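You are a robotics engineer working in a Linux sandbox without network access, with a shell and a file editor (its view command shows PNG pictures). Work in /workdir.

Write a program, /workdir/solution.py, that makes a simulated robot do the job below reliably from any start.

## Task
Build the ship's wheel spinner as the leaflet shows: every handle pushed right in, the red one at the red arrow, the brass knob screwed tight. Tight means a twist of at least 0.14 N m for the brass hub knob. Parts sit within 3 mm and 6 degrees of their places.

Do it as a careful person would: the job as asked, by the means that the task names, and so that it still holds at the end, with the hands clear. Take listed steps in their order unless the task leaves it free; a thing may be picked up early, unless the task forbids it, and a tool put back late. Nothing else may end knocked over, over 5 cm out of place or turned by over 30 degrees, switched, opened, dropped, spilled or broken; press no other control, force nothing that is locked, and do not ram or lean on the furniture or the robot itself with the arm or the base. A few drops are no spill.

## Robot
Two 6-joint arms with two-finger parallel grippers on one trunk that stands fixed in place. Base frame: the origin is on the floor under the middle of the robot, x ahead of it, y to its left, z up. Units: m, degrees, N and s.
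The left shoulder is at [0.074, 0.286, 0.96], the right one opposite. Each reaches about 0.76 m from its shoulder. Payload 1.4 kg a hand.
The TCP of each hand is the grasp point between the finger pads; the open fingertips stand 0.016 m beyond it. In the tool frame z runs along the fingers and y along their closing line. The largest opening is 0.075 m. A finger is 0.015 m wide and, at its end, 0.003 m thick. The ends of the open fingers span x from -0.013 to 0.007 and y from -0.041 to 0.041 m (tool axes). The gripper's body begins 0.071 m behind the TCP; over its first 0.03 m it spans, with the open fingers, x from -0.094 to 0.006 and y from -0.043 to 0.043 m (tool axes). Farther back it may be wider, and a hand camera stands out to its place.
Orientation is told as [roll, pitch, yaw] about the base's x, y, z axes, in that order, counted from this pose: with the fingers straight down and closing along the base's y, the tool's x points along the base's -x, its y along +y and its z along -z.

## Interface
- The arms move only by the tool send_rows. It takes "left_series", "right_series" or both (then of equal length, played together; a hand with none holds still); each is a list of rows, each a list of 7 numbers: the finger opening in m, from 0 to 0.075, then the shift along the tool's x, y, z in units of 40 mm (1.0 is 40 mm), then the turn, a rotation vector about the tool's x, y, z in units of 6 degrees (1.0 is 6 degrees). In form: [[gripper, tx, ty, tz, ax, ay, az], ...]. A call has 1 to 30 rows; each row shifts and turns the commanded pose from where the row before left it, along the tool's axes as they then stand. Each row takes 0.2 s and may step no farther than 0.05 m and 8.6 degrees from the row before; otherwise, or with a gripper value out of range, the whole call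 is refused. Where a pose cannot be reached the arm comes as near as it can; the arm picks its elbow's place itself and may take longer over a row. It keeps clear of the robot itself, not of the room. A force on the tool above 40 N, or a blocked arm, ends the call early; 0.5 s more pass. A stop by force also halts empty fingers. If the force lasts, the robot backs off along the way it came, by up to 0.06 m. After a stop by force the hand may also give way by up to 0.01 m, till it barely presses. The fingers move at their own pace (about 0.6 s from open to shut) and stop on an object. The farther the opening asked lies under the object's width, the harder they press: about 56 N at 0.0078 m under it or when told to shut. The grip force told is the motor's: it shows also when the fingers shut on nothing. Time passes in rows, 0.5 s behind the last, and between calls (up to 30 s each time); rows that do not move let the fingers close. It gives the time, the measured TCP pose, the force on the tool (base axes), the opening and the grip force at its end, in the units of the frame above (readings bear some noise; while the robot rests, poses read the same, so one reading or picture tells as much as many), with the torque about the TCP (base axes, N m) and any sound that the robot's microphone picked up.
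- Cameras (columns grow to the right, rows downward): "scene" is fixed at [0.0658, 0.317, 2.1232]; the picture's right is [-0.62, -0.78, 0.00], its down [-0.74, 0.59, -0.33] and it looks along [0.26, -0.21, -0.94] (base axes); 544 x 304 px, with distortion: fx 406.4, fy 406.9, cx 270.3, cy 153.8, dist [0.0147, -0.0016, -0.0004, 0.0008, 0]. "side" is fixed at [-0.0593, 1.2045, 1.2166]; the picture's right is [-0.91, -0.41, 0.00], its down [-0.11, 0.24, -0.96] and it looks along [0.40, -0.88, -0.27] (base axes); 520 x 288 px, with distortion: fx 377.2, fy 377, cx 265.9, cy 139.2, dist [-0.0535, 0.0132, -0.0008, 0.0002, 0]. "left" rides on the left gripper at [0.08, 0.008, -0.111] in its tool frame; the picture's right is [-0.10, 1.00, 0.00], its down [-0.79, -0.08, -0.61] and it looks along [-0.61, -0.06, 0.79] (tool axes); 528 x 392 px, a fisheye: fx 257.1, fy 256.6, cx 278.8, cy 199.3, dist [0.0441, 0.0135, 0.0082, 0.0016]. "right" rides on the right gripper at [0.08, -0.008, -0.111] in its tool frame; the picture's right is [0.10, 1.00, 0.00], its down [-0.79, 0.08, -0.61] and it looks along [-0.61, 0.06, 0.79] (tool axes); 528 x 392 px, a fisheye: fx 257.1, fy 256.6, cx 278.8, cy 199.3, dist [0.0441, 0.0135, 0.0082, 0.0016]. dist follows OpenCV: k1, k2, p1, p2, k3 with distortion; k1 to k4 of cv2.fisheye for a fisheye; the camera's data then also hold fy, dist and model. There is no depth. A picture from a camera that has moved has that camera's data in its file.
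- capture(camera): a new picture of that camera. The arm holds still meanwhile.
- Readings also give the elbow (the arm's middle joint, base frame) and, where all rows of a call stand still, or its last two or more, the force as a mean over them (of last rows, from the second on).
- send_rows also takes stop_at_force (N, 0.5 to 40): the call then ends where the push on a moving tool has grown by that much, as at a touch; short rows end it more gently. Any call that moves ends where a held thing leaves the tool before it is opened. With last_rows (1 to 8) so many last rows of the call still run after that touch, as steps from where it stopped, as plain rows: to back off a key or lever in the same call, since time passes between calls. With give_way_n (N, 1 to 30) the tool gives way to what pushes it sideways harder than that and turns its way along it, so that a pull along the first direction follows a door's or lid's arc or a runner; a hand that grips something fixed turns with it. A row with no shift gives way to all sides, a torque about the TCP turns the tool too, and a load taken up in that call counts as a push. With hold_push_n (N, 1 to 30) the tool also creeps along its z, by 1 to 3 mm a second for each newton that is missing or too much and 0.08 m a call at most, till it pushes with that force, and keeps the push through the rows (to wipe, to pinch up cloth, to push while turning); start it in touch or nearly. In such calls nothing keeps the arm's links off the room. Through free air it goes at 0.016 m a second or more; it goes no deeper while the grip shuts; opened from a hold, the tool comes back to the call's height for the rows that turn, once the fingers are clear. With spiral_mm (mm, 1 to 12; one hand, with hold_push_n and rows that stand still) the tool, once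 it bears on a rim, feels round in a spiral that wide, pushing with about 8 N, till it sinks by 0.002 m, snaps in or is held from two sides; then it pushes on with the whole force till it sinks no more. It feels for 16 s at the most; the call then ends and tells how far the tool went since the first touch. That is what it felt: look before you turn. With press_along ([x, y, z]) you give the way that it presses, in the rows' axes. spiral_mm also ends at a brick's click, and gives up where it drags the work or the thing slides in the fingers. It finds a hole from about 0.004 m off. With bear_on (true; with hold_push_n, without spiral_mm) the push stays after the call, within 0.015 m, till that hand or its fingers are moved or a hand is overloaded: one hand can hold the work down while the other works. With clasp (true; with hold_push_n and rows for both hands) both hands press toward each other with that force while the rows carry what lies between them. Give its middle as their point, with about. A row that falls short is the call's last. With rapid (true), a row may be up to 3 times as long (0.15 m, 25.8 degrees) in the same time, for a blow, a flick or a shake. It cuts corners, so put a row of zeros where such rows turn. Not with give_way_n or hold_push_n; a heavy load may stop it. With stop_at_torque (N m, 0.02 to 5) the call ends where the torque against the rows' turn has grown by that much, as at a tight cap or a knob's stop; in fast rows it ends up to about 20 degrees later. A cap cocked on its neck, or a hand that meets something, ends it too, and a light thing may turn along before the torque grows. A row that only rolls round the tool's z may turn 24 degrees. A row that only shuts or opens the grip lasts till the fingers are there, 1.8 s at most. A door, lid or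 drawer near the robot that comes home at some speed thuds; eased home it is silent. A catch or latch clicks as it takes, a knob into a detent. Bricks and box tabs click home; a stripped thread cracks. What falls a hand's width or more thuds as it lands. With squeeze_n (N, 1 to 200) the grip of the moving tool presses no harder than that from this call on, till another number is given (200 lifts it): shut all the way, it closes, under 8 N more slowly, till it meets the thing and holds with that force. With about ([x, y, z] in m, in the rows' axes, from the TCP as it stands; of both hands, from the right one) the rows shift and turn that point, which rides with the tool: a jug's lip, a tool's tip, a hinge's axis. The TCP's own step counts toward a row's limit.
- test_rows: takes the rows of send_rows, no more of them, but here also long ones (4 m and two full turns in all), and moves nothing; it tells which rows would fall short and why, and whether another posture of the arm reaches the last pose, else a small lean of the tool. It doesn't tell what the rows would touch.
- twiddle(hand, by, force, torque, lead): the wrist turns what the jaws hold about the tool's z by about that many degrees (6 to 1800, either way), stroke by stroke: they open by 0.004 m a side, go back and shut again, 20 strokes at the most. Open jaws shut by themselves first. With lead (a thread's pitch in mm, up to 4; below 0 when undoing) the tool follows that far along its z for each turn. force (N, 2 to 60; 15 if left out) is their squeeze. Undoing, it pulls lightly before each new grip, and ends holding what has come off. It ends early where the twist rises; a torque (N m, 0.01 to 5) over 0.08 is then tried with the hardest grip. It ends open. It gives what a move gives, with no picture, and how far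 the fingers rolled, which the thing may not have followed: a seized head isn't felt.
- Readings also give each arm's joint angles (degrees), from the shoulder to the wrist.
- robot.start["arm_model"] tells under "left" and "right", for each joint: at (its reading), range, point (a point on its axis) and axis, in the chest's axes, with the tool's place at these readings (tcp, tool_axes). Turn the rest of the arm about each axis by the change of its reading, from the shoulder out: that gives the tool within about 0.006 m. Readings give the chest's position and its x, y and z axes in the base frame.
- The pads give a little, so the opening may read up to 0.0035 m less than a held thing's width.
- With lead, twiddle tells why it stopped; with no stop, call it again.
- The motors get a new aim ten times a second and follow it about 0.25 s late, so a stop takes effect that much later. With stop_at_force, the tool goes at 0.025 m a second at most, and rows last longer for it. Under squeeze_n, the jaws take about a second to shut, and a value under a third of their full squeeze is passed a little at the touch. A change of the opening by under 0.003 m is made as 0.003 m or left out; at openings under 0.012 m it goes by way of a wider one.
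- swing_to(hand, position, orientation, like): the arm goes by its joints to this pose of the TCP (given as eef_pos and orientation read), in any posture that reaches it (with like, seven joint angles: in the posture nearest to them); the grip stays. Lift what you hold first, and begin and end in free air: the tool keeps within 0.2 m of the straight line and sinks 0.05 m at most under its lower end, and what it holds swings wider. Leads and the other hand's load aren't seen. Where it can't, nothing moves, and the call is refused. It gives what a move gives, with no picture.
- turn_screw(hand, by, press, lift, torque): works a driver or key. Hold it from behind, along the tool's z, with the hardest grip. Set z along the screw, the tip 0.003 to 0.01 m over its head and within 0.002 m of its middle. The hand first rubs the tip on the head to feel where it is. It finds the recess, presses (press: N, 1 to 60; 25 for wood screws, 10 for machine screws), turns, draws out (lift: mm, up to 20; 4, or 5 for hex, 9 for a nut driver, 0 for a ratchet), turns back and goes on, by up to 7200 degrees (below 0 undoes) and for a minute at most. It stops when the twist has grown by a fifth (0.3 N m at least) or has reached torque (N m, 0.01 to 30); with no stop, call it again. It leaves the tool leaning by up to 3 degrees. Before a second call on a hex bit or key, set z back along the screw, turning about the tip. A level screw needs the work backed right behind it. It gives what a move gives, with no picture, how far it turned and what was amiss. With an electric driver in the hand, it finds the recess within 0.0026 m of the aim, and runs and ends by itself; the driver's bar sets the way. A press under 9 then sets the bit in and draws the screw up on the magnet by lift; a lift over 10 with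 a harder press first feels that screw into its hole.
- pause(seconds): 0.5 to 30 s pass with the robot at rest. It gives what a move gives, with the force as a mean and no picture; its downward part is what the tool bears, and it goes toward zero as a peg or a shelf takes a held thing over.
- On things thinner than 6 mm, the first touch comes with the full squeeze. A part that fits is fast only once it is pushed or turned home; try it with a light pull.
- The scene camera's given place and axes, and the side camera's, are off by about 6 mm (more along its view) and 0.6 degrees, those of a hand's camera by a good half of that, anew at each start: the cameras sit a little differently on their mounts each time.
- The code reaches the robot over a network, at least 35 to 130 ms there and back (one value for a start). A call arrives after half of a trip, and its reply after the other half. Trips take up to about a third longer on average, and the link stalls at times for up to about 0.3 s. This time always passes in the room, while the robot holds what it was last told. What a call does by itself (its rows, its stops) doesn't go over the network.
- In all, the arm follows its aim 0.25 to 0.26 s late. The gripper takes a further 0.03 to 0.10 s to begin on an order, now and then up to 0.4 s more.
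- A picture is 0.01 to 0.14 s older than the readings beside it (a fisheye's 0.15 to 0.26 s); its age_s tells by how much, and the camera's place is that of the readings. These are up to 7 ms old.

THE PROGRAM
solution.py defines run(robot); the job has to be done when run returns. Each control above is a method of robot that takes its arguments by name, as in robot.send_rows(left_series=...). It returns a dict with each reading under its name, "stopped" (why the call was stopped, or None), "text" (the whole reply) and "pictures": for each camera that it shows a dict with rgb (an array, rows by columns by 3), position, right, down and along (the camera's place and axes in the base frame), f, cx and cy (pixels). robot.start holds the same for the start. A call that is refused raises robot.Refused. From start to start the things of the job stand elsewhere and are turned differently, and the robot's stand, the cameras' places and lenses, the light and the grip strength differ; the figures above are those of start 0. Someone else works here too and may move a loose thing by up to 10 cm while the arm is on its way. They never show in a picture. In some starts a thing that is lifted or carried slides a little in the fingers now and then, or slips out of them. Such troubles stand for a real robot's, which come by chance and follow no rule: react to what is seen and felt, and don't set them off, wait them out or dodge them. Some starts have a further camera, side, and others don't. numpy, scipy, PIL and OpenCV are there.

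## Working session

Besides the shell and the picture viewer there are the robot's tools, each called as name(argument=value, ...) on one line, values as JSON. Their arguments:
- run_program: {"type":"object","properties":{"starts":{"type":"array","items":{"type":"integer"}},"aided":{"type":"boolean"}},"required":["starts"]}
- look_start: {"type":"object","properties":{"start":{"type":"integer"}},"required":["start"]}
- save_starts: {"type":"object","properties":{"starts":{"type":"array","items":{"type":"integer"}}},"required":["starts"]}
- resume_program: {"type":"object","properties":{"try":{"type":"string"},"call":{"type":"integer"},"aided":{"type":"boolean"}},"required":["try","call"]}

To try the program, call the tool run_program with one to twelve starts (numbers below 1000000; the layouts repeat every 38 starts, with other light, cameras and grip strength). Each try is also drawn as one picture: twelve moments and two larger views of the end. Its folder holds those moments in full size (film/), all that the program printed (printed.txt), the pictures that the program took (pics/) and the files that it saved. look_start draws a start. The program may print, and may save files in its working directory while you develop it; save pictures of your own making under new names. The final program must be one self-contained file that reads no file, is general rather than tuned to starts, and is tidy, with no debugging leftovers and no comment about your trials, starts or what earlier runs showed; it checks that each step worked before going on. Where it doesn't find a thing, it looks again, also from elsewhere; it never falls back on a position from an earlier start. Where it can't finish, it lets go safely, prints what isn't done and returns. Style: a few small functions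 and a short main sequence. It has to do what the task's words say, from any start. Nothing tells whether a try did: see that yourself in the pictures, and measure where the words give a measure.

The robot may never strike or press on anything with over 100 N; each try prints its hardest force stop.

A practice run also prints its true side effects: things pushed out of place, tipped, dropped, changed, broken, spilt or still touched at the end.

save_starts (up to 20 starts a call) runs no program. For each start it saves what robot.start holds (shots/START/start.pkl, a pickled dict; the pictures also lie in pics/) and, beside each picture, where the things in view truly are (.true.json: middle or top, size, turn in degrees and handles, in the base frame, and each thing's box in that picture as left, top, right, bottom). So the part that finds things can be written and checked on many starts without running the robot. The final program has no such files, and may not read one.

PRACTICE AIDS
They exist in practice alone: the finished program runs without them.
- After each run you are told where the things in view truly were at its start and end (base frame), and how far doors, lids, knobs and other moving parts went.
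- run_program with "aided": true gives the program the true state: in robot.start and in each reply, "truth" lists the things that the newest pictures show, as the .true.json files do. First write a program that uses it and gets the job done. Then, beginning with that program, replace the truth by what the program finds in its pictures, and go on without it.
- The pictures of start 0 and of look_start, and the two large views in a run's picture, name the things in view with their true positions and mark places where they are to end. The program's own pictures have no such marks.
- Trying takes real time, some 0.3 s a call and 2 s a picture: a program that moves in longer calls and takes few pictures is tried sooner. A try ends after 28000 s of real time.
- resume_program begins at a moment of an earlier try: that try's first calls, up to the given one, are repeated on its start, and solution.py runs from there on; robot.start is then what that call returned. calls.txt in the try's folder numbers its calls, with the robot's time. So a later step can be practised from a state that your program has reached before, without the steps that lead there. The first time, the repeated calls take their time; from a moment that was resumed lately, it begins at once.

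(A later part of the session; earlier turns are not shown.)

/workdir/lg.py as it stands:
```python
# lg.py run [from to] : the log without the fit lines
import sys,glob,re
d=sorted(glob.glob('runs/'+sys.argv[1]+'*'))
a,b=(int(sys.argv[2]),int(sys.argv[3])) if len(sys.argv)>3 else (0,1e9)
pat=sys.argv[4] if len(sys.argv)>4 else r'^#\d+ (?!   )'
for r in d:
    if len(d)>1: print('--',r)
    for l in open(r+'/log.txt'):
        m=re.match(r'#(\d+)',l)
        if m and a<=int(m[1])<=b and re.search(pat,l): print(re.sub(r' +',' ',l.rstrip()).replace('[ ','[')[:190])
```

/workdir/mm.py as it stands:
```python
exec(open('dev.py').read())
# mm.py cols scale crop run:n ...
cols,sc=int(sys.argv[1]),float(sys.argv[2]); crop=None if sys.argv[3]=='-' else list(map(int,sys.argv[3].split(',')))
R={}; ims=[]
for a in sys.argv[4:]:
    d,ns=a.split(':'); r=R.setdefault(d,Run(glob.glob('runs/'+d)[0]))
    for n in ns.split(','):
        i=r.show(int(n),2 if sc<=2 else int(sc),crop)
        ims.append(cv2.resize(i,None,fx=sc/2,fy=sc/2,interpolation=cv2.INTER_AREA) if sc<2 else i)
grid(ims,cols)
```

run_program(starts=[0,1,2,3,4,5,6,7,9,10,11,12], aided=true)

```text
start 0: the program ran to its end; ended at 1194 s after 824 calls; force stops 0; side effects: none; picture: runs/033_start0/film.png
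truly, at the start (base frame, m): numbered spinner base middle [0.515, 0.097, 0.797], turned -84.0 degrees; ship wheel middle [0.475, 0.397, 0.78], turned -86.0 degrees; wheel handle middle [0.432, -0.152, 0.788], turned 172.0 degrees; wheel handle middle [0.432, -0.277, 0.788], turned 172.0 degrees; wheel handle middle [0.49, -0.152, 0.788], turned 172.0 degrees; red wheel handle middle [0.49, -0.277, 0.788], turned 172.0 degrees; wheel handle middle [0.548, -0.152, 0.788], turned 172.0 degrees; wheel handle middle [0.548, -0.277, 0.788], turned 172.0 degrees; brass hub knob middle [0.625, -0.181, 0.781], turned -116.0 degrees; handle board middle [0.512, -0.215, 0.773], turned -90.0 degrees
truly, at the end (base frame, m): numbered spinner base middle [0.533, 0.111, 0.797], turned -87.0 degrees; ship wheel middle [0.534, 0.111, 0.811], turned -83.0 degrees; wheel handle middle [0.453, 0.051, 0.81], turned -55.0 degrees; wheel handle middle [0.522, 0.212, 0.81], turned -162.0 degrees; wheel handle middle [0.626, 0.071, 0.81], turned -128.0 degrees; red wheel handle middle [0.546, 0.011, 0.81], turned 21.0 degrees; wheel handle middle [0.616, 0.172, 0.81], turned -68.0 degrees; wheel handle middle [0.441, 0.152, 0.81], turned -98.0 degrees; brass hub knob middle [0.533, 0.111, 0.836], turned -26.0 degrees; handle board middle [0.511, -0.215, 0.773], turned -90.0 degrees; wheel board middle [0.499, 0.446, 0.771], turned -89.0 degrees; side plate middle [0.48, -0.64, 0.77], turned -90.0 degrees; striped menu card middle [0.727, -0.354, 0.799], turned -121.0 degrees
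calls 824 cpu 110 robot time 1194.4

start 1: the program ran to its end; ended at 1333 s after 979 calls; force stops 0; side effects: none; picture: runs/033_start1/film.png
truly, at the start (base frame, m): numbered spinner base middle [0.43, 0.209, 0.797], turned -91.0 degrees; ship wheel middle [0.389, 0.553, 0.78], turned 153.0 degrees; wheel handle middle [0.382, -0.052, 0.788], turned 172.0 degrees; wheel handle middle [0.382, -0.177, 0.788], turned 172.0 degrees; wheel handle middle [0.44, -0.052, 0.788], turned 172.0 degrees; red wheel handle middle [0.44, -0.177, 0.788], turned 172.0 degrees; wheel handle middle [0.498, -0.052, 0.788], turned 172.0 degrees; wheel handle middle [0.498, -0.177, 0.788], turned 172.0 degrees; brass hub knob middle [0.576, -0.082, 0.781], turned -64.0 degrees; side plate middle [0.43, -0.54, 0.77], turned -90.0 degrees; handle board middle [0.462, -0.115, 0.773], turned -90.0 degrees
truly, at the end (base frame, m): numbered spinner base middle [0.442, 0.227, 0.797], turned -106.0 degrees; ship wheel middle [0.443, 0.227, 0.811], turned -69.0 degrees; wheel handle middle [0.506, 0.306, 0.81], turned -50.0 degrees; wheel handle middle [0.407, 0.321, 0.81], turned -148.0 degrees; wheel handle middle [0.543, 0.211, 0.81], turned 96.0 degrees; red wheel handle middle [0.478, 0.131, 0.81], turned -161.0 degrees; wheel handle middle [0.379, 0.149, 0.81], turned 144.0 degrees; wheel handle middle [0.343, 0.243, 0.81], turned -87.0 degrees; brass hub knob middle [0.442, 0.227, 0.836], turned 27.0 degrees; handle board middle [0.462, -0.115, 0.773], turned -90.0 degrees; side plate middle [0.43, -0.54, 0.77], turned -90.0 degrees; wheel board middle [0.445, 0.538, 0.771], turned -88.0 degrees; striped menu card middle [0.677, -0.254, 0.799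], turned -121.0 degrees; wrapped lifebuoy biscuit middle [0.694, -0.387, 0.831], turned -119.0 degrees; wrapped lifebuoy biscuit middle [0.695, -0.386, 0.813], turned -122.0 degrees; wrapped sailboat biscuit middle [0.695, -0.387, 0.795], turned -123.0 degrees
calls 979 cpu 129 robot time 1333.2

start 2: the program ran to its end; ended at 1327 s after 858 calls; force stops 0; side effects: none; picture: runs/033_start2/film.png
truly, at the start (base frame, m): numbered spinner base middle [0.474, 0.085, 0.797], turned -113.0 degrees; ship wheel middle [0.468, 0.477, 0.78], turned -25.0 degrees; wheel handle middle [0.433, -0.186, 0.788], turned 171.0 degrees; wheel handle middle [0.431, -0.311, 0.788], turned 171.0 degrees; wheel handle middle [0.491, -0.187, 0.788], turned 171.0 degrees; red wheel handle middle [0.489, -0.312, 0.788], turned 171.0 degrees; wheel handle middle [0.549, -0.188, 0.788], turned 171.0 degrees; wheel handle middle [0.547, -0.313, 0.788], turned 171.0 degrees; brass hub knob middle [0.6, -0.222, 0.781], turned -91.0 degrees; side plate middle [0.48, -0.64, 0.77], turned -90.0 degrees; handle board middle [0.512, -0.251, 0.773], turned -91.0 degrees
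truly, at the end (base frame, m): numbered spinner base middle [0.531, -0.043, 0.803], turned -82.0 degrees; ship wheel middle [0.531, -0.043, 0.816], turned 20.0 degrees; wheel handle middle [0.552, 0.061, 0.81], turned -42.0 degrees; wheel handle middle [0.436, -0.077, 0.817], turned 102.0 degrees; wheel handle middle [0.489, -0.197, 0.788], turned -1.0 degrees; red wheel handle middle [0.628, -0.008, 0.813], turned -85.0 degrees; wheel handle middle [0.454, 0.024, 0.812], turned 22.0 degrees; wheel handle middle [0.508, -0.163, 0.788], turned 79.0 degrees; brass hub knob middle [0.531, -0.042, 0.841], turned 35.0 degrees; handle board middle [0.511, -0.25, 0.773], turned -91.0 degrees; wheel board middle [0.495, 0.427, 0.771], turned -91.0 degrees; side plate middle [0.48, -0.64, 0.77], turned -90.0 degrees; striped menu card middle [0.727, -0.354, 0.799], turned -121.0 degrees
Not done: the wheel is not to be seen on its base
calls 858 cpu 164 robot time 1327.1

start 3: the program ran to its end; ended at 1113 s after 791 calls; force stops 0; side effects: none; picture: runs/033_start3/film.png
truly, at the start (base frame, m): numbered spinner base middle [0.371, 0.093, 0.797], turned 130.0 degrees; ship wheel middle [0.37, 0.449, 0.78], turned 156.0 degrees; wheel handle middle [0.332, -0.152, 0.788], turned 172.0 degrees; wheel handle middle [0.332, -0.277, 0.788], turned 172.0 degrees; wheel handle middle [0.39, -0.152, 0.788], turned 172.0 degrees; red wheel handle middle [0.39, -0.277, 0.788], turned 172.0 degrees; wheel handle middle [0.448, -0.152, 0.788], turned 172.0 degrees; wheel handle middle [0.448, -0.277, 0.788], turned 172.0 degrees; brass hub knob middle [0.515, -0.19, 0.781], turned 177.0 degrees; handle board middle [0.412, -0.215, 0.773],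 turned -90.0 degrees; striped menu card middle [0.627, -0.354, 0.799], turned -121.0 degrees; spinner leaflet middle [0.67, 0.08, 0.893], turned -90.0 degrees; wrapped lifebuoy biscuit middle [0.644, -0.487, 0.831], turned -119.0 degrees; wrapped whale biscuit middle [0.704, -0.385, 0.831], turned -119.0 degrees; wrapped lifebuoy biscuit middle [0.645, -0.486, 0.813], turned -122.0 degrees; wheel board middle [0.412, 0.415, 0.771], turned -90.0 degrees
truly, at the end (base frame, m): numbered spinner base middle [0.382, 0.104, 0.797], turned 119.0 degrees; ship wheel middle [0.382, 0.104, 0.811], turned -69.0 degrees; wheel handle middle [0.445, 0.183, 0.81], turned -50.0 degrees; wheel handle middle [0.282, 0.119, 0.81], turned 71.0 degrees; wheel handle middle [0.482, 0.088, 0.81], turned -111.0 degrees; red wheel handle middle [0.418, 0.009, 0.81], turned -147.0 degrees; wheel handle middle [0.345, 0.199, 0.81], turned 10.0 degrees; wheel handle middle [0.318, 0.026, 0.81], turned 127.0 degrees; brass hub knob middle [0.382, 0.104, 0.836], turned -97.0 degrees; handle board middle [0.412, -0.215, 0.773], turned -90.0 degrees; wheel board middle [0.412, 0.415, 0.771], turned -90.0 degrees; striped menu card middle [0.627, -0.354, 0.799], turned -121.0 degrees; striped menu card middle [0.644, 0.456, 0.802], turned -55.0 degrees; side plate middle [0.38, -0.64, 0.77], turned -90.0 degrees; wrapped lifebuoy biscuit middle [0.644, -0.487, 0.831], turned -119.0 degrees; wrapped lifebuoy biscuit middle [0.645, -0.486, 0.813], turned -122.0 degrees
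calls 791 cpu 109 robot time 1112.9

start 4: the program ran to its end; ended at 1250 s after 847 calls; force stops 1, the hardest at 40 N; side effects: none; picture: runs/033_start4/film.png
truly, at the start (base frame, m): numbered spinner base middle [0.44, 0.158, 0.797], turned 17.0 degrees; ship wheel middle [0.422, 0.471, 0.78], turned 130.0 degrees; wheel handle middle [0.382, -0.102, 0.788], turned 172.0 degrees; wheel handle middle [0.382, -0.227, 0.788], turned 172.0 degrees; wheel handle middle [0.44, -0.102, 0.788], turned 172.0 degrees; red wheel handle middle [0.44, -0.227, 0.788], turned 172.0 degrees; wheel handle middle [0.498, -0.102, 0.788], turned 172.0 degrees; wheel handle middle [0.498, -0.227, 0.788], turned 172.0 degrees; brass hub knob middle [0.575, -0.12, 0.781], turned -45.0 degrees; handle board middle [0.462, -0.165, 0.773], turned -90.0 degrees
truly, at the end (base frame, m): numbered spinner base middle [0.445, 0.176, 0.797], turned -11.0 degrees; ship wheel middle [0.445, 0.176, 0.811], turned -67.0 degrees; wheel handle middle [0.506, 0.258, 0.81], turned -50.0 degrees; wheel handle middle [0.384, 0.095, 0.81], turned 131.0 degrees; wheel handle middle [0.546, 0.165, 0.81], turned -109.0 degrees; red wheel handle middle [0.485, 0.083, 0.81], turned 36.0 degrees; wheel handle middle [0.405, 0.271, 0.81], turned 8.0 degrees; wheel handle middle [0.344, 0.188, 0.81], turned 70.0 degrees; brass hub knob middle [0.445, 0.176, 0.836], turned 78.0 degrees; handle board middle [0.461, -0.165, 0.773], turned -90.0 degrees; wheel board middle [0.458, 0.453, 0.771], turned -90.0 degrees; side plate middle [0.43, -0.59, 0.77], turned -90.0 degrees; striped menu card middle [0.677, -0.304, 0.799], turned -121.0 degrees; wrapped lifebuoy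 biscuit middle [0.694, -0.437, 0.831], turned -119.0 degrees; wrapped lifebuoy biscuit middle [0.695, -0.436, 0.813], turned -122.0 degrees; wrapped sailboat biscuit middle [0.695, -0.437, 0.795], turned -123.0 degrees
calls 847 cpu 136 robot time 1249.6

start 5: the program ran to its end; ended at 453 s after 384 calls; force stops 0; side effects: none; picture: runs/033_start5/film.png
truly, at the start (base frame, m): numbered spinner base middle [0.463, 0.124, 0.797], turned -85.0 degrees; ship wheel middle [0.453, 0.481, 0.78], turned 60.0 degrees; wheel handle middle [0.384, -0.105, 0.788], turned 173.0 degrees; wheel handle middle [0.386, -0.23, 0.788], turned 173.0 degrees; wheel handle middle [0.442, -0.104, 0.788], turned 173.0 degrees; red wheel handle middle [0.444, -0.229, 0.788], turned 173.0 degrees; wheel handle middle [0.5, -0.103, 0.788], turned 173.0 degrees; wheel handle middle [0.502, -0.228, 0.788], turned 173.0 degrees; brass hub knob middle [0.572, -0.132, 0.781], turned -174.0 degrees; handle board middle [0.465, -0.167, 0.773], turned -89.0 degrees
truly, at the end (base frame, m): numbered spinner base middle [0.463, 0.124, 0.797], turned -85.0 degrees; ship wheel middle [0.463, 0.123, 0.811], turned 37.0 degrees; wheel handle middle [0.385, -0.105, 0.788], turned -179.0 degrees; wheel handle middle [0.387, -0.23, 0.788], turned -179.0 degrees; wheel handle middle [0.443, -0.104, 0.788], turned -179.0 degrees; red wheel handle middle [0.445, -0.229, 0.788], turned -179.0 degrees; wheel handle middle [0.501, -0.103, 0.788], turned -179.0 degrees; wheel handle middle [0.503, -0.228, 0.788], turned -179.0 degrees; brass hub knob middle [0.393, -0.018, 0.775], turned 143.0 degrees; handle board middle [0.465, -0.167, 0.773], turned -89.0 degrees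; wheel board middle [0.453, 0.481, 0.771], turned -90.0 degrees; side plate middle [0.43, -0.59, 0.77], turned -90.0 degrees; striped menu card middle [0.677, -0.304, 0.799], turned -121.0 degrees; wrapped lifebuoy biscuit middle [0.694, -0.437, 0.831], turned -119.0 degrees; wrapped lifebuoy biscuit middle [0.695, -0.436, 0.813], turned -122.0 degrees; wrapped sailboat biscuit middle [0.695, -0.437, 0.795], turned -123.0 degrees
Not done: the left hand does not reach its aim
calls 384 cpu 50 robot time 452.7

start 6: the program ran to its end; ended at 1397 s after 972 calls; force stops 0; side effects: none; picture: runs/033_start6/film.png
truly, at the start (base frame, m): numbered spinner base middle [0.546, 0.034, 0.797], turned -179.0 degrees; ship wheel middle [0.49, 0.29, 0.78], turned -3.0 degrees; wheel handle middle [0.417, -0.186, 0.788], turned 177.0 degrees; wheel handle middle [0.427, -0.311, 0.788], turned 177.0 degrees; wheel handle middle [0.474, -0.182, 0.788], turned 177.0 degrees; red wheel handle middle [0.485, -0.306, 0.788], turned 177.0 degrees; wheel handle middle [0.532, -0.177, 0.788], turned 177.0 degrees; wheel handle middle [0.543, -0.301, 0.788], turned 177.0 degrees; brass hub knob middle [0.587, -0.191, 0.781], turned 95.0 degrees; side plate middle [0.48, -0.69, 0.77], turned -90.0 degrees; handle board middle [0.502, -0.243, 0.773], turned -85.0 degrees
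truly, at the end (base frame, m): numbered spinner base middle [0.547, 0.099, 0.797], turned 168.0 degrees; ship wheel middle [0.547, 0.1, 0.811], turned -77.0 degrees; wheel handle middle [0.621, 0.17, 0.81], turned -59.0 degrees; wheel handle middle [0.45, 0.129, 0.81], turned -94.0 degrees; wheel handle middle [0.644, 0.071, 0.81], turned 87.0 degrees; red wheel handle middle [0.57, -0.001, 0.81], turned -171.0 degrees; wheel handle middle [0.523, 0.198, 0.81], turned 2.0 degrees; wheel handle middle [0.473, 0.03, 0.81], turned -42.0 degrees; brass hub knob middle [0.547, 0.099, 0.836], turned 172.0 degrees; handle board middle [0.501, -0.243, 0.773], turned -85.0 degrees; wheel board middle [0.5, 0.382, 0.771], turned -89.0 degrees; striped menu card middle [0.727, -0.404, 0.799], turned -121.0 degrees
calls 972 cpu 154 robot time 1397.2

start 7: the program ran to its end; ended at 249 s after 195 calls; force stops 5, the hardest at 46 N; side effects: none; picture: runs/033_start7/film.png
truly, at the start (base frame, m): numbered spinner base middle [0.491, 0.169, 0.797], turned -87.0 degrees; ship wheel middle [0.443, 0.462, 0.78], turned 170.0 degrees; wheel handle middle [0.437, -0.123, 0.788], turned 172.0 degrees; wheel handle middle [0.436, -0.248, 0.788], turned 172.0 degrees; wheel handle middle [0.495, -0.123, 0.788], turned 172.0 degrees; red wheel handle middle [0.494, -0.248, 0.788], turned 172.0 degrees; wheel handle middle [0.553, -0.123, 0.788], turned 172.0 degrees; wheel handle middle [0.552, -0.248, 0.788], turned 172.0 degrees; brass hub knob middle [0.605, -0.157, 0.781], turned -90.0 degrees; side plate middle [0.48, -0.59, 0.77], turned -90.0 degrees; handle board middle [0.517, -0.187, 0.773], turned -90.0 degrees
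truly, at the end (base frame, m): numbered spinner base middle [0.492, 0.17, 0.797], turned -87.0 degrees; ship wheel middle [0.492, 0.169, 0.811], turned 121.0 degrees; wheel handle middle [0.437, -0.123, 0.788], turned 177.0 degrees; wheel handle middle [0.436, -0.248, 0.788], turned 177.0 degrees; wheel handle middle [0.495, -0.123, 0.788], turned 177.0 degrees; red wheel handle middle [0.494, -0.248, 0.788], turned 177.0 degrees; wheel handle middle [0.553, -0.123, 0.788], turned 177.0 degrees; wheel handle middle [0.552, -0.248, 0.788], turned 177.0 degrees; brass hub knob middle [0.538, 0.189, 0.789], turned -164.0 degrees; handle board middle [0.517, -0.187, 0.773], turned -90.0 degrees; wheel board middle [0.496, 0.485, 0.771], turned -88.0 degrees; side plate middle [0.48, -0.59, 0.77], turned -90.0 degrees; striped menu card middle [0.727, -0.304, 0.799], turned -121.0 degrees
Not done: the left hand was stopped on its way
calls 195 cpu 32 robot time 249.1

start 9: the program ran to its end; ended at 1199 s after 796 calls; force stops 0; side effects: none; picture: runs/033_start9/film.png
truly, at the start (base frame, m): numbered spinner base middle [0.456, 0.154, 0.797], turned 9.0 degrees; ship wheel middle [0.392, 0.525, 0.78], turned -95.0 degrees; wheel handle middle [0.376, -0.084, 0.788], turned 176.0 degrees; wheel handle middle [0.384, -0.208, 0.788], turned 176.0 degrees; wheel handle middle [0.434, -0.08, 0.788], turned 176.0 degrees; red wheel handle middle [0.442, -0.205, 0.788], turned 176.0 degrees; wheel handle middle [0.492, -0.076, 0.788], turned 176.0 degrees; wheel handle middle [0.5, -0.201, 0.788], turned 176.0 degrees; brass hub knob middle [0.546, -0.106, 0.781], turned -86.0 degrees; side plate middle [0.43, -0.59, 0.77], turned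 -90.0 degrees; handle board middle [0.46, -0.142, 0.773], turned -86.0 degrees; wheel board middle [0.447, 0.45, 0.771], turned -90.0 degrees; spinner leaflet middle [0.72, 0.13, 0.893], turned -90.0 degrees
truly, at the end (base frame, m): numbered spinner base middle [0.461, 0.166, 0.797], turned 3.0 degrees; ship wheel middle [0.461, 0.166, 0.811], turned -71.0 degrees; wheel handle middle [0.526, 0.243, 0.81], turned -51.0 degrees; wheel handle middle [0.426, 0.261, 0.81], turned 9.0 degrees; wheel handle middle [0.56, 0.148, 0.81], turned -111.0 degrees; red wheel handle middle [0.495, 0.071, 0.81], turned -171.0 degrees; wheel handle middle [0.395, 0.09, 0.81], turned 151.0 degrees; wheel handle middle [0.361, 0.185, 0.81], turned 65.0 degrees; brass hub knob middle [0.461, 0.166, 0.836], turned 14.0 degrees; wheel board middle [0.447, 0.45, 0.771], turned -90.0 degrees; handle board middle [0.46, -0.142, 0.773], turned -86.0 degrees; side plate middle [0.43, -0.59, 0.77], turned -90.0 degrees; striped menu card middle [0.677, -0.304, 0.799], turned -121.0 degrees; wrapped lifebuoy biscuit middle [0.694, -0.437, 0.831], turned -119.0 degrees; wrapped lifebuoy biscuit middle [0.695, -0.436, 0.813], turned -122.0 degrees; wrapped sailboat biscuit middle [0.695, -0.437, 0.795], turned -123.0 degrees
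calls 796 cpu 102 robot time 1199.2

start 10: the program ran to its end; ended at 1448 s after 987 calls; force stops 0; side effects: none; picture: runs/033_start10/film.png
truly, at the start (base frame, m): numbered spinner base middle [0.538, 0.197, 0.797], turned -92.0 degrees; ship wheel middle [0.494, 0.567, 0.78], turned 3.0 degrees; wheel handle middle [0.422, -0.048, 0.788], turned 170.0 degrees; wheel handle middle [0.417, -0.173, 0.788], turned 170.0 degrees; wheel handle middle [0.479, -0.05, 0.788], turned 170.0 degrees; red wheel handle middle [0.475, -0.175, 0.788], turned 170.0 degrees; wheel handle middle [0.537, -0.052, 0.788], turned 170.0 degrees; wheel handle middle [0.533, -0.177, 0.788], turned 170.0 degrees; brass hub knob middle [0.588, -0.087, 0.781], turned -92.0 degrees; side plate middle [0.48, -0.54, 0.77], turned -90.0 degrees; handle board middle [0.499, -0.114, 0.773], turned -92.0 degrees
truly, at the end (base frame, m): numbered spinner base middle [0.557, 0.223, 0.797], turned -98.0 degrees; ship wheel middle [0.556, 0.223, 0.811], turned -69.0 degrees; wheel handle middle [0.656, 0.206, 0.81], turned 91.0 degrees; wheel handle middle [0.621, 0.301, 0.81], turned 151.0 degrees; wheel handle middle [0.456, 0.24, 0.81], turned -105.0 degrees; red wheel handle middle [0.592, 0.128, 0.81], turned 31.0 degrees; wheel handle middle [0.493, 0.145, 0.81], turned -41.0 degrees; wheel handle middle [0.521, 0.318, 0.81], turned -149.0 degrees; brass hub knob middle [0.557, 0.223, 0.836], turned 1.0 degrees; handle board middle [0.498, -0.114, 0.773], turned -92.0 degrees; wheel board middle [0.499, 0.512, 0.771], turned -93.0 degrees; side plate middle [0.48, -0.54, 0.77], turned -90.0 degrees; striped menu card middle [0.727, -0.254, 0.799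], turned -121.0 degrees
calls 987 cpu 150 robot time 1447.4

start 11: the program ran to its end; ended at 1046 s after 735 calls; force stops 0; side effects: none; picture: runs/033_start11/film.png
truly, at the start (base frame, m): numbered spinner base middle [0.468, 0.177, 0.797], turned -92.0 degrees; ship wheel middle [0.408, 0.424, 0.78], turned 89.0 degrees; wheel handle middle [0.384, -0.046, 0.788], turned 171.0 degrees; wheel handle middle [0.381, -0.171, 0.788], turned 171.0 degrees; wheel handle middle [0.442, -0.047, 0.788], turned 171.0 degrees; red wheel handle middle [0.439, -0.172, 0.788], turned 171.0 degrees; wheel handle middle [0.5, -0.049, 0.788], turned 171.0 degrees; wheel handle middle [0.497, -0.174, 0.788], turned 171.0 degrees; brass hub knob middle [0.573, -0.065, 0.781], turned -58.0 degrees; handle board middle [0.463, -0.111, 0.773], turned -91.0 degrees; spinner leaflet middle [0.72, 0.18, 0.893], turned -90.0 degrees; striped menu card middle [0.677, -0.254, 0.799], turned -121.0 degrees
truly, at the end (base frame, m): numbered spinner base middle [0.473, 0.185, 0.797], turned -95.0 degrees; ship wheel middle [0.473, 0.185, 0.811], turned -72.0 degrees; wheel handle middle [0.572, 0.164, 0.81], turned -114.0 degrees; wheel handle middle [0.441, 0.281, 0.81], turned 7.0 degrees; wheel handle middle [0.405, 0.11, 0.81], turned 138.0 degrees; red wheel handle middle [0.504, 0.089, 0.81], turned -173.0 degrees; wheel handle middle [0.541, 0.26, 0.81], turned -54.0 degrees; wheel handle middle [0.374, 0.206, 0.81], turned 66.0 degrees; brass hub knob middle [0.473, 0.185, 0.836], turned 40.0 degrees; handle board middle [0.462, -0.111, 0.773], turned -91.0 degrees; wheel board middle [0.454, 0.522, 0.771], turned -91.0 degrees; side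 plate middle [0.43, -0.54, 0.77], turned -90.0 degrees; striped menu card middle [0.677, -0.254, 0.799], turned -121.0 degrees; wrapped lifebuoy biscuit middle [0.694, -0.387, 0.831], turned -119.0 degrees; wrapped lifebuoy biscuit middle [0.695, -0.386, 0.813], turned -122.0 degrees; wrapped sailboat biscuit middle [0.695, -0.387, 0.795], turned -123.0 degrees
calls 735 cpu 96 robot time 1046.0

start 12: the program ran to its end; ended at 870 s after 598 calls; force stops 0; side effects: none; picture: runs/033_start12/film.png
truly, at the start (base frame, m): numbered spinner base middle [0.42, 0.055, 0.797], turned 109.0 degrees; ship wheel middle [0.393, 0.468, 0.78], turned -153.0 degrees; wheel handle middle [0.373, -0.202, 0.788], turned 174.0 degrees; wheel handle middle [0.376, -0.327, 0.788], turned 174.0 degrees; wheel handle middle [0.431, -0.2, 0.788], turned 174.0 degrees; red wheel handle middle [0.434, -0.325, 0.788], turned 174.0 degrees; wheel handle middle [0.488, -0.198, 0.788], turned 174.0 degrees; wheel handle middle [0.492, -0.323, 0.788], turned 174.0 degrees; brass hub knob middle [0.541, -0.23, 0.781], turned -88.0 degrees; handle board middle [0.454, -0.263, 0.773], turned -88.0 degrees; striped menu card middle [0.677, -0.354, 0.799], turned -121.0 degrees
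truly, at the end (base frame, m): numbered spinner base middle [0.424, 0.064, 0.797], turned 87.0 degrees; ship wheel middle [0.425, 0.064, 0.811], turned -135.0 degrees; wheel handle middle [0.373, -0.202, 0.788], turned -178.0 degrees; wheel handle middle [0.377, -0.327, 0.788], turned -178.0 degrees; wheel handle middle [0.431, -0.2, 0.788], turned -178.0 degrees; red wheel handle middle [0.435, -0.351, 0.784], turned 173.0 degrees; wheel handle middle [0.489, -0.198, 0.788], turned -178.0 degrees; wheel handle middle [0.493, -0.323, 0.788], turned -178.0 degrees; brass hub knob middle [0.424, 0.064, 0.836], turned -5.0 degrees; handle board middle [0.455, -0.263, 0.773], turned -88.0 degrees; wheel board middle [0.447, 0.46, 0.771], turned -89.0 degrees; striped menu card middle [0.677, -0.354, 0.799], turned -121.0 degrees; side plate middle [0.43, -0.64, 0.77], turned -90.0 degrees; wrapped lifebuoy biscuit middle [0.694, -0.487, 0.831], turned -119.0 degrees; striped menu card middle [0.694, 0.456, 0.802], turned -55.0 degrees; wrapped lifebuoy biscuit middle [0.695, -0.486, 0.813], turned -122.0 degrees
Not done: no red handle is to be had
calls 598 cpu 74 robot time 870.3
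```

```bash
cd /workdir && python3 lg.py 033 0 9999 'INJECT|FAILED|stopped: (?!.*torque)|lay back|faults' | cut -c1-150
```

```text
-- runs/033_start0
#0 faults [0] {'wheel': 'lift', 'knob': 0.5, 0: 'lift', 2: 0.5}
#20 INJECT drop lift [483.6 407.5 801.7] tilt [0. 0.1] yaw -21.2
#25 FAILED mount_wheel the wheel has slid in the fingers
#106 INJECT drop 0.5 [514. -98.9 812.8] tilt [-0. 0.7] yaw 13.0
#109 FAILED fit_knob a part slipped out of the fingers
#366 INJECT drop lift [489.7 -278.4 802.1] tilt [-0. -0.4] yaw 87.4
#369 FAILED fit_handle a part slipped out of the fingers
#515 INJECT drop 0.5 [421.6 -75.4 830.6] tilt [-0.1 0.2] yaw 64.7
#518 FAILED fit_handle a part slipped out of the fingers
#730 lay back [373.2 -21. 768.2] tilt [0. 0.] yaw 39.3 0.0 0
-- runs/033_start1
#0 faults [1] {'wheel': 0.45, 0: 0.5, 3: 'hole'}
#21 send_rows stopped: stopped in row 5 (left hand): the held thing left the tool; the commanded pose is now the measured one
#21 FAILED mount_wheel a part slipped out of the fingers
#43 INJECT drop 0.45 [403.9 410. 885.6] tilt [-0.4 0.4] yaw -55.6
#46 FAILED mount_wheel a part slipped out of the fingers
#362 INJECT drop 0.5 [387. -37.9 828.5] tilt [-0.1 0. ] yaw 69.5
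#365 FAILED fit_handle a part slipped out of the fingers
#387 lay back [426.4 58.2 768.2] tilt [0. 0.] yaw 141.8 180.0 35
#687 INJECT drop hole [368.8 121.8 813.4] tilt [-0.7 0.2] yaw 50.7
#690 FAILED fit_handle a part slipped out of the fingers
#842 FAILED fit_handle a handle is not right in
#887 lay back [325.3 128.7 768.2] tilt [0. 0.] yaw 87.8 0.0 15
-- runs/033_start10
#0 faults [10] {'knob': 'slide', 0: 'lift', 1: 0.1, 2: 0.95}
#65 INJECT slide [0. 0. 0.005]
#282 INJECT drop lift [477. -174.2 799.4] tilt [-0.1 0. ] yaw 88.2
#285 FAILED fit_handle a part slipped out of the fingers
#380 INJECT drop 0.1 [471.1 -27.2 829.4] tilt [-0. 0.6] yaw 84.0
#383 FAILED fit_handle a part slipped out of the fingers
#514 FAILED fit_handle a handle is not in its hole
#596 INJECT drop 0.95 [436.4 98. 829.4] tilt [-0.5 0.1] yaw 47.5
#599 FAILED fit_handle a part slipped out of the fingers
#746 lay back [444.7 105.7 768.2] tilt [0. 0.] yaw -131.7 180.0 25
#876 lay back [386. 55.1 768.2] tilt [0. 0.] yaw -119.9 180.0 10
-- runs/033_start11
#0 faults [11] {'wheel': 0.7, 'knob': 'lift', 1: 0.4}
#26 INJECT drop 0.7 [449.7 253.8 885.5] tilt [0.6 -0.2] yaw -48.5
#29 FAILED mount_wheel a part slipped out of the fingers
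#96 INJECT drop lift [576.8 -69. 776.9] tilt [-0.3 0.5] yaw -3.0
#396 INJECT drop 0.4 [412.5 0.9 829.2] tilt [0.2 0.3] yaw 72.6
#399 FAILED fit_handle a part slipped out of the fingers
#640 lay back [430.7 7.6 777.2] tilt [0. 0.] yaw 95.1 0.0 10
-- runs/033_start12
#0 faults [12] {'knob': 0.85, 0: 0.7, 1: 'hole'}
#67 INJECT drop 0.85 [367. -110.8 815.2] tilt [-0.3 0.2] yaw 28.5
#70 FAILED fit_knob a part slipped out of the fingers
#361 INJECT drop 0.7 [350.4 -133.5 827. ] tilt [0.2 -0. ] yaw 59.2
#364 FAILED fit_handle a part slipped out of the fingers
#386 lay back [361.3 -122. 768.2] tilt [0. 0.] yaw 70.4 0.0 0
#444 FAILED fit_handle the right hand missed its grip
#486 FAILED fit_handle no red handle is to be had
#523 FAILED fit_handle no red handle is to be had
#560 FAILED fit_handle no red handle is to be had
#597 FAILED fit_handle no red handle is to be had
-- runs/033_start2
#0 faults [2] {'wheel': 0.95, 1: 'hole'}
#25 INJECT drop 0.95 [474.9 101.5 884.7] tilt [0.6 -0.7] yaw -84.0
#28 FAILED mount_wheel a part slipped out of the fingers
#403 INJECT drop hole [385.7 13.8 814.6] tilt [-1.2 0.5] yaw 35.7
#406 FAILED fit_handle a part slipped out of the fingers
#673 lay back [381.5 18.4 768.2] tilt [0. 0.] yaw -123.1 180.0 10
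#681 FAILED fit_handle the right hand does not reach its aim
#698 lay back [383.2 22.2 768.2] tilt [0. 0.] yaw -133.9 180.0 10
#706 FAILED fit_handle the right hand does not reach its aim
#723 lay back [393.7 35.3 768.2] tilt [0. 0.] yaw 53.7 0.0 10
#737 FAILED fit_handle the right hand does not reach its aim
#753 lay back [366.4 -2.6 768.2] tilt [0. 0.] yaw -122.7 180.0 0
#762 FAILED fit_handle the right hand does not reach its aim
#779 lay back [393.6 35.8 768.2] tilt [0. 0.] yaw 52.0 0.0 10
#834 FAILED fit_handle the wheel is not to be seen on its base
#856 FAILED fit_handle the wheel is not to be seen on its base
-- runs/033_start3
#0 faults [3] {'knob': 0.95, 0: 'hole', 1: 'lift'}
#61 INJECT drop 0.95 [313.4 -45.9 815.8] tilt [-0.1 -0.4] yaw 30.1
#64 FAILED fit_knob a part slipped out of the fingers
#320 INJECT drop hole [300.2 2.7 813.2] tilt [-0.3 0.2] yaw 50.8
#323 FAILED fit_handle a part slipped out of the fingers
#346 lay back [324.1 -35.9 768.2] tilt [0. 0.] yaw 18.2 0.0 0
#467 INJECT drop lift [388.5 -152.3 799.4] tilt [0. 0.3] yaw 89.6
#470 FAILED fit_handle a part slipped out of the fingers
-- runs/033_start4
#0 faults [4] {'wheel': 'slide', 'knob': 0.25, 0: 0.9, 4: 0.25}
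#16 INJECT slide [0. 0. 0.01]
#21 FAILED mount_wheel the wheel has slid in the fingers
#87 INJECT drop 0.25 [512.7 -71.6 813.3] tilt [-0.4 0.5] yaw 4.7
#90 FAILED fit_knob a part slipped out of the fingers
#114 send_rows stopped: stopped in row 2 (right hand): the force on the tool passed its limit at 40 N (the readings are from after the stop); the comm
#114 FAILED fit_knob the right hand was stopped on its way
#379 INJECT drop 0.9 [351.6 28. 825.7] tilt [0.1 -0.4] yaw 54.3
#382 FAILED fit_handle a part slipped out of the fingers
#404 lay back [361.7 39.5 768.2] tilt [0. 0.] yaw 56.2 0.0 0
#675 INJECT drop 0.25 [371.8 -150.9 827.3] tilt [0.2 0.2] yaw 78.9
#678 FAILED fit_handle a part slipped out of the fingers
#769 lay back [373.4 -148.8 777.2] tilt [0. 0.] yaw 78.8 0.0 0
-- runs/033_start5
#0 faults [5] {'knob': 0.7, 1: 0.75, 2: 'lift'}
#61 INJECT drop 0.7 [415.9 -26.5 813.6] tilt [-0.3 0.4] yaw 22.0
#64 FAILED fit_knob a part slipped out of the fingers
#271 FAILED fit_knob the knob does not go onto the stud
#299 FAILED fit_knob the left hand missed its grip
#322 FAILED fit_knob the left hand does not reach its aim
#360 FAILED fit_knob the left hand does not reach its aim
#382 FAILED fit_knob the left hand does not reach its aim
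-- runs/033_start6
#0 faults [6] {'wheel': 0.2, 0: 0.3, 5: 'hole'}
#24 INJECT drop 0.2 [501.9 251.3 889.3] tilt [0.1 0.6] yaw -11.7
#27 FAILED mount_wheel a part slipped out of the fingers
#409 INJECT drop 0.3 [458.8 -234.2 826.6] tilt [0.3 0.4] yaw 81.0
#412 FAILED fit_handle a part slipped out of the fingers
#446 lay back [458.1 -235.1 777.2] tilt [0. 0.] yaw 81.8 0.0 0
#616 FAILED fit_handle the right hand does not reach its aim
#854 INJECT drop hole [435.1 8.5 813. ] tilt [-0.3 0.2] yaw 42.1
#857 FAILED fit_handle a part slipped out of the fingers
#880 lay back [437.7 16.6 768.2] tilt [0. 0.] yaw 44.1 0.0 10
-- runs/033_start7
#0 faults [7] {'knob': 'stud', 0: 'slide', 1: 'along', 2: 'hole'}
#102 INJECT drop stud [499.5 175.7 845.4] tilt [0.3 -0.7] yaw 77.4
#105 FAILED fit_knob a part slipped out of the fingers
#122 send_rows stopped: stopped in row 4 (left hand): the force on the tool passed its limit at 45 N (the readings are from after the stop); the comma
#122 FAILED fit_knob the left hand was stopped on its way
#138 send_rows stopped: stopped in row 4 (left hand): the force on the tool passed its limit at 46 N (the readings are from after the stop); the comma
#138 FAILED fit_knob the left hand was stopped on its way
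#160 send_rows stopped: stopped in row 4 (left hand): the force on the tool passed its limit at 45 N (the readings are from after the stop); the comma
#160 FAILED fit_knob the left hand was stopped on its way
#176 send_rows stopped: stopped in row 4 (left hand): the force on the tool passed its limit at 46 N (the readings are from after the stop); the comma
#176 FAILED fit_knob the left hand was stopped on its way
#192 send_rows stopped: stopped in row 4 (left hand): the force on the tool passed its limit at 44 N (the readings are from after the stop); the comma
#192 FAILED fit_knob the left hand was stopped on its way
-- runs/033_start9
#0 faults [9] {'wheel': 'seat', 0: 'along', 1: 'slide', 3: 0.6}
#42 INJECT drop seat [464.5 148.6 851.4] tilt [0.3 0.1] yaw -40.3
#45 FAILED mount_wheel a part slipped out of the fingers
#373 INJECT along [0.0008 -0.007 -0. ]
#379 FAILED fit_handle the right hand missed its grip
#480 INJECT slide [0. 0. 0.004]
#586 INJECT drop 0.6 [411.9 -5.5 830.3] tilt [-0. 0.2] yaw 69.2
#589 FAILED fit_handle a part slipped out of the fingers
#719 lay back [402.7 38.4 768.2] tilt [0. 0.] yaw 27.8 0.0 15
```

```bash
cd /workdir && cat > /tmp/s.py <<'E'
import glob,re,pickle,numpy as np
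for d in sorted(glob.glob('runs/0[123]*')):
    try: log=pickle.load(open(d+'/log.pkl','rb'))
    except Exception as e: continue
    C=log['calls']
    for i,(n,k,a,r) in enumerate(C):
        if r.get('stopped') and 'left the tool' in r['stopped']:
            h='left' if 'left_series' in a else 'right'
            p=[c for c in C[:i] if h+'_eef_pos' in c[3]]
            # last grip call
            g=[c for c in p if h+'_series' in c[2]]
            j=max(j for j in range(1,len(g)) if g[j][2][h+'_series'][-1][0]==0 and g[j-1][2][h+'_series'][-1][0]>0)
            print(d[5:],n,h,'t',r['time_s'],'grip at',g[j][0],g[j][3][h+'_gripper_width'],'moved',((np.array(r[h+'_eef_pos'])-g[j][3][h+'_eef_pos'])*1e3).round(),r['stopped'][:18],len(a[h+'_series']),r[h+'_gripper_width'])
E
python3 /tmp/s.py; for d in runs/027* runs/031* runs/033*; do echo $(basename $d) $(grep -m1 'over seat' $d/log.txt | cut -d'[' -f2 | cut -d']' -f1) '|' $(grep -m1 'over stud' $d/log.txt | cut -d'[' -f2| cut -d']' -f1) '|' $(grep 'rim grip' $d/log.txt | head -2| cut -c1-45 | awk '{print $4,$5}'); done
```

```text
022_start0 86 right t 99.2 grip at 83 0.0307 moved [ 3.  1. 46.] stopped in row 3 ( 3 0.0
023_start1 357 left t 502.5 grip at 354 0.0308 moved [-2.  0. 70.] stopped in row 4 ( 6 0.0
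027_start46 194 left t 225.4 grip at 191 0.0304 moved [ 0. -0. 97.] stopped in row 6 ( 6 0.0
031_start79 79 left t 108.5 grip at 76 0.0308 moved [-0. -0. 89.] stopped in row 6 ( 7 0.0
031_start91 114 left t 156.1 grip at 111 0.0306 moved [ 0. -0. 98.] stopped in row 6 ( 6 0.0
033_start1 21 left t 34.2 grip at 20 0.0218 moved [-2. -1. 32.] stopped in row 5 ( 5 0.0
027_start38 -7.9 2.3 57.5 | -19.8 -0.2 88. |
027_start41 -4.4 2.2 65.4 | 1.1 -1.6 91.3 |
027_start44 -8.9 2.6 56.6 | -0.5 -13.2 84.9 |
027_start46 -7. 2.2 60.1 | -7.7 0.7 87.7 |
027_start48 2.1 -8.9 61.7 | -0.9 -12.5 83.4 |
027_start53 -2.6 -0.7 59.7 | 3.2 -6.8 88.5 |
027_start60 -0.7 4.6 57.6 | -1.2 -5.4 91.2 |
027_start63 -0.3 1. 59.7 | -1.2 2. 89.8 |
027_start64 -4.8 -0.7 59.5 | 1.8 0.7 91.4 |
027_start71 -5.5 8.2 64.8 | -3. 5.1 86.3 |
027_start72 -3. 1.2 61.4 | -5.2 -3.7 84.2 |
027_start73 -0.5 -1. 63.5 | -9. -2.5 86.9 |
031_start102 -1.2 2.9 59.2 | 1.9 -0.1 87.6 |
031_start109 -4.8 8.7 68.8 | -1.8 3.7 86.9 |
031_start110 -5.7 3.5 54.1 | -2.6 -5.1 87.2 |
031_start111 -3.6 -1.4 61.5 | -8.8 -0.6 87.2 |
031_start129 -1.8 1.9 59.2 | -0.5 -5.2 84.9 |
031_start76 -9.7 5.4 58.3 | -16.7 1. 85.7 |
031_start79 -0.8 3.5 63.8 | -1.1 0.1 89.3 |
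031_start82 -9.5 0.9 57.5 | 1.7 -12.7 84.9 |
031_start83 6.2 1.1 60.3 | 9.9 -5.9 91.6 |
031_start86 1.9 -6.5 58.9 | 0.6 -15.1 81.8 |
031_start90 -0.3 -1.7 58.2 | -1.6 4.8 87.8 |
031_start91 -3.2 2.5 59. | 1.6 -4.1 87. |
033_start0 -10.2 3. 55.4 | -19.4 -0.5 86.7 | 0.0209 -0.006500994802299872 0.0223 -0.01964038793522445
033_start1 -4.2 -1.7 61.6 | -13.1 -3.9 89.2 | 0.0218 -0.016724743639678255 0.0216 -0.014259756274016464
033_start10 5.2 -10.3 62.6 | 1.6 -11.6 84.4 | 0.0218 -0.01586137362723964 0.0218 -0.015170107866742374
033_start11 -1.6 2.6 62.2 | -3. 5.7 86.7 | 0.0222 -0.0189291623677993 0.0218 -0.0171740698774728
033_start12 -2.2 4.7 59. | 1.7 -2.6 90.4 | 0.0219 -0.016308786662905243 0.0219 -0.016739155714783842
033_start2 7.9 -3.1 65.2 | -24.8 2.9 89. | 0.0223 -0.01881640229906205 0.0223 -0.01851012158237359
033_start3 -0.8 1.5 63.2 | -0.8 -1.4 91.4 | 0.0219 -0.016763593153484805 0.0219 -0.017154399128344343
033_start4 -4.4 3. 58.6 | 3. -1.7 88.2 | 0.0207 -0.006585695938468618 0.0218 -0.016740575342862326
033_start5 2.5 1.6 58.8 | -0.8 -0.3 86.9 | 0.022 -0.01828844301189837 0.022 -0.018533315065406633
033_start6 19.8 -8. 54.7 | 1.2 -12.3 84.8 | 0.0216 -0.015654607423060466 0.0216 -0.015279267246240309
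033_start7 9.1 2. 62.3 | 7.3 -6.6 88.2 | 0.0219 -0.0166990136841731 0.0219 -0.017198278072884467
033_start9 -3.9 1.8 61.3 | 2. -8.2 87.2 | 0.0218 -0.01646382623327218 0.0218 -0.01665696202562137
```

```bash
cd /workdir && python3 lg.py 033_start5 55 125 | cut -c1-170; grep -n 'brass' runs/033_start5/log.txt | tail -5 | cut -c1-170; ls runs/033_start5/pics | head -40 | tr '\n' ' '
```

```text
#55 knob [573.6 -129.8 769. ] tilt [0. 0.] yaw 1.4 <bras 572 -132 781 y-174 t0>
#57 take 0.0302 0.002
#59 held [4.5 0. 20.4] tilt [-0.1 -24.3] yaw -161.5
#61 INJECT drop 0.7 [415.9 -26.5 813.6] tilt [-0.3 0.4] yaw 22.0
#64 FAILED fit_knob a part slipped out of the fingers
#67 == fit_knob
#67 lean, swing 10 50
#70 spinner [0.1 0.1 46. ] tilt [0.1 -0.1] yaw -6.1 <numb 463 124 797 y-85 t0> <ship 463 123 811 y37 t0>
#70 knob [417.1 -18.9 760. ] tilt [0. 0.] yaw 30.3 <bras 413 -10 776 y-179 t90>
#74 spinner [0.1 0. 46. ] tilt [-0. -0.1] yaw -6.3 <numb 463 124 797 y-85 t0> <ship 463 123 811 y37 t0>
#74 knob [416.4 -16.2 760. ] tilt [0. 0.] yaw 30.3 <bras 413 -10 776 y-179 t90>
#77 spinner [0.1 0. 46.1] tilt [-0.1 -0.1] yaw -6.6 <numb 463 124 797 y-85 t0> <ship 463 123 811 y37 t0>
#77 knob [416.3 -18. 760. ] tilt [0. 0.] yaw 31.2 <bras 413 -10 776 y-179 t90>
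#82 take 0.0295 0.0035
#84 held [2.6 0. 22.5] tilt [0.9 -9.5] yaw 107.0
#90 spinner [0.1 -0. 46. ] tilt [-0.1 -0.1] yaw -6.3 <numb 463 124 797 y-85 t0> <ship 463 123 811 y37 t0>
#90 over stud 0.44 [-0.8 -0.3 86.9] tilt [0.4 0.2] yaw 99.0 <bras 457 122 876 y-115 t89>
#93 spinner [0. -0. 46.1] tilt [-0.1 -0.1] yaw -6.2 <numb 463 124 797 y-85 t0> <ship 463 123 811 y37 t0>
#93 over stud 0.37 [2.4 0.3 69.2] tilt [1.1 -0.2] yaw 99.4 <bras 461 122 858 y-114 t89>
#95 hover [-0.5 0.1 -1.3] tilt [1. 0.] yaw 98.9
#98 spinner [0. -0. 46.1] tilt [-0.1 -0.1] yaw -6.3 <numb 463 124 797 y-85 t0> <ship 463 123 811 y37 t0>
#98 over stud 0.36 [-0.6 0.1 61.6] tilt [1. -0.2] yaw 98.9 <bras 458 122 851 y-115 t89>
#103 hover [0.3 -0.4 -0.2] tilt [0.9 -0. ] yaw 99.1
#106 spinner [0. -0. 46.1] tilt [-0.1 -0. ] yaw -6.3 <numb 463 124 797 y-85 t0> <ship 463 123 811 y37 t0>
#106 over stud 0.38 [-1.3 -1.7 58.2] tilt [0.8 0.1] yaw 99.1 <bras 455 119 850 y-115 t89>
#110 hover [0.4 0. 0.4] tilt [0.9 0.1] yaw 98.9
#113 spinner [0.1 -0. 46.1] tilt [-0.1 -0.1] yaw -6.3 <numb 463 124 797 y-85 t0> <ship 463 123 811 y37 t0>
#113 over stud 0.4 [-0.9 -0.8 59.8] tilt [0.8 0.3] yaw 98.9 <bras 456 120 850 y-115 t89>
#120 hover [-0.2 -0.3 0. ] tilt [0.7 -0.2] yaw 99.0
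#123 spinner [0. -0. 46.1] tilt [-0.1 -0. ] yaw -6.2 <numb 463 124 797 y-85 t0> <ship 463 123 811 y37 t0>
#123 over stud 0.35 [-0.3 -0.7 59.7] tilt [0.6 -0.2] yaw 98.9 <bras 456 121 850 y-115 t89>
000_left.json 000_left.png 000_right.json 000_right.png 000_scene.json 000_scene.png 000_side.json 000_side.png 003_right.json 003_right.png 008_left.json 008_left.png 012_left.json 012_left.png 017_left.json 017_left.png 020_left.json 020_left.png 027_left.json 027_left.png 033_left.json 033_left.png 037_left.json 037_left.png 042_left.json 042_left.png 045_left.json 045_left.png 051_left.json 051_left.png 058_right.json 058_right.png 062_right.json 062_right.png 066_right.json 066_right.png 070_right.json 070_right.png 085_left.json 085_left.png 
```

```bash
cd /workdir && python3 mm.py 3 1 - 033_start5:70,74,77,84,90,98; sed -n 60,100p dev.py
```

```text
class Run:
    def __init__(s,d):
        s.d=d if d.startswith('runs') else glob.glob(f'runs/{d}')[0]
        s.log=pickle.load(open(s.d+'/log.pkl','rb'))
        pics=[p for p in sorted(glob.glob(s.d+'/pics/*.png'),key=lambda p:int(p.split('/')[-1].split('_')[0])) if not p.split('/')[-1].startswith('000') and ('left' in p or 'right' in p)]
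        s.notes={n['tag'][0]:n for n in s.log['notes']}
        s.files=dict(zip(s.notes,pics[-len(s.notes):]))
    def view(s,n,mask=True):
        note=s.notes[n]; v=View(loadpic(s.files[n])); v.pose=note['pose'].copy(); v.tool=note['tool']; v.width=note['width']; v.tag=note['tag']
        if mask:
            v.clear=1-silhouette(v,note['tool'],gripper_shapes(note['width']),3)
            yy,xx=np.indices(v.clear.shape); v.clear[np.hypot(xx-v.middle[0],yy-v.middle[1])>300]=0
            v.clear=cv2.erode(v.clear,np.ones((3,3)),borderValue=0)
        return v
    def truth(s,name):
        for n in s.notes.values():
            for t in n['truth'] or []:
                if t['name']==name: return t
    def fits(s,n): return [f for f in s.log['fits'] if f['tag'][0]==n]
    def show(s,n,scale=2,crop=None,last=True):
        v=s.view(n); pts=[[],[]]
        F=s.fits(n)
        if last: F=list({f['model']:f for f in sorted(F,key=lambda f:f['q'])}.values())
        for f in F:
            if f['model'] not in globals(): continue
            v.pose=f['pose']; v.clear=cv2.imdecode(f['clear'],0).astype(np.float32)/255
            p,e,nn,g=seek_edges(v,f['T'],globals()[f['model']](v,f['T']),2)
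            uv=v.project(apply(f['T'],p)); m=g&(abs(np.sum((uv-e)*nn,1))<.8)
            pts[0]+=list(uv[m]); pts[1]+=list(uv[~m])
        im=np.ascontiguousarray(draw(v,pts,scale,crop))
        cv2.putText(im,f"{n} "+' '.join(f"{f['model'][:-6]} {f['q']:.2f}" for f in F),(3,14),0,.5,(0,255,255),1)
        return im
def fit1(v,T,model,slack,spans): return fit([Body(v,T,model,slack)],spans)[0]
class FakeHand(Hand):
    def __init__(s,v): s.tilt,s.offset,s.read=np.eye(3),np.zeros(3),v.tool.copy()
class FakeJob: pass
```

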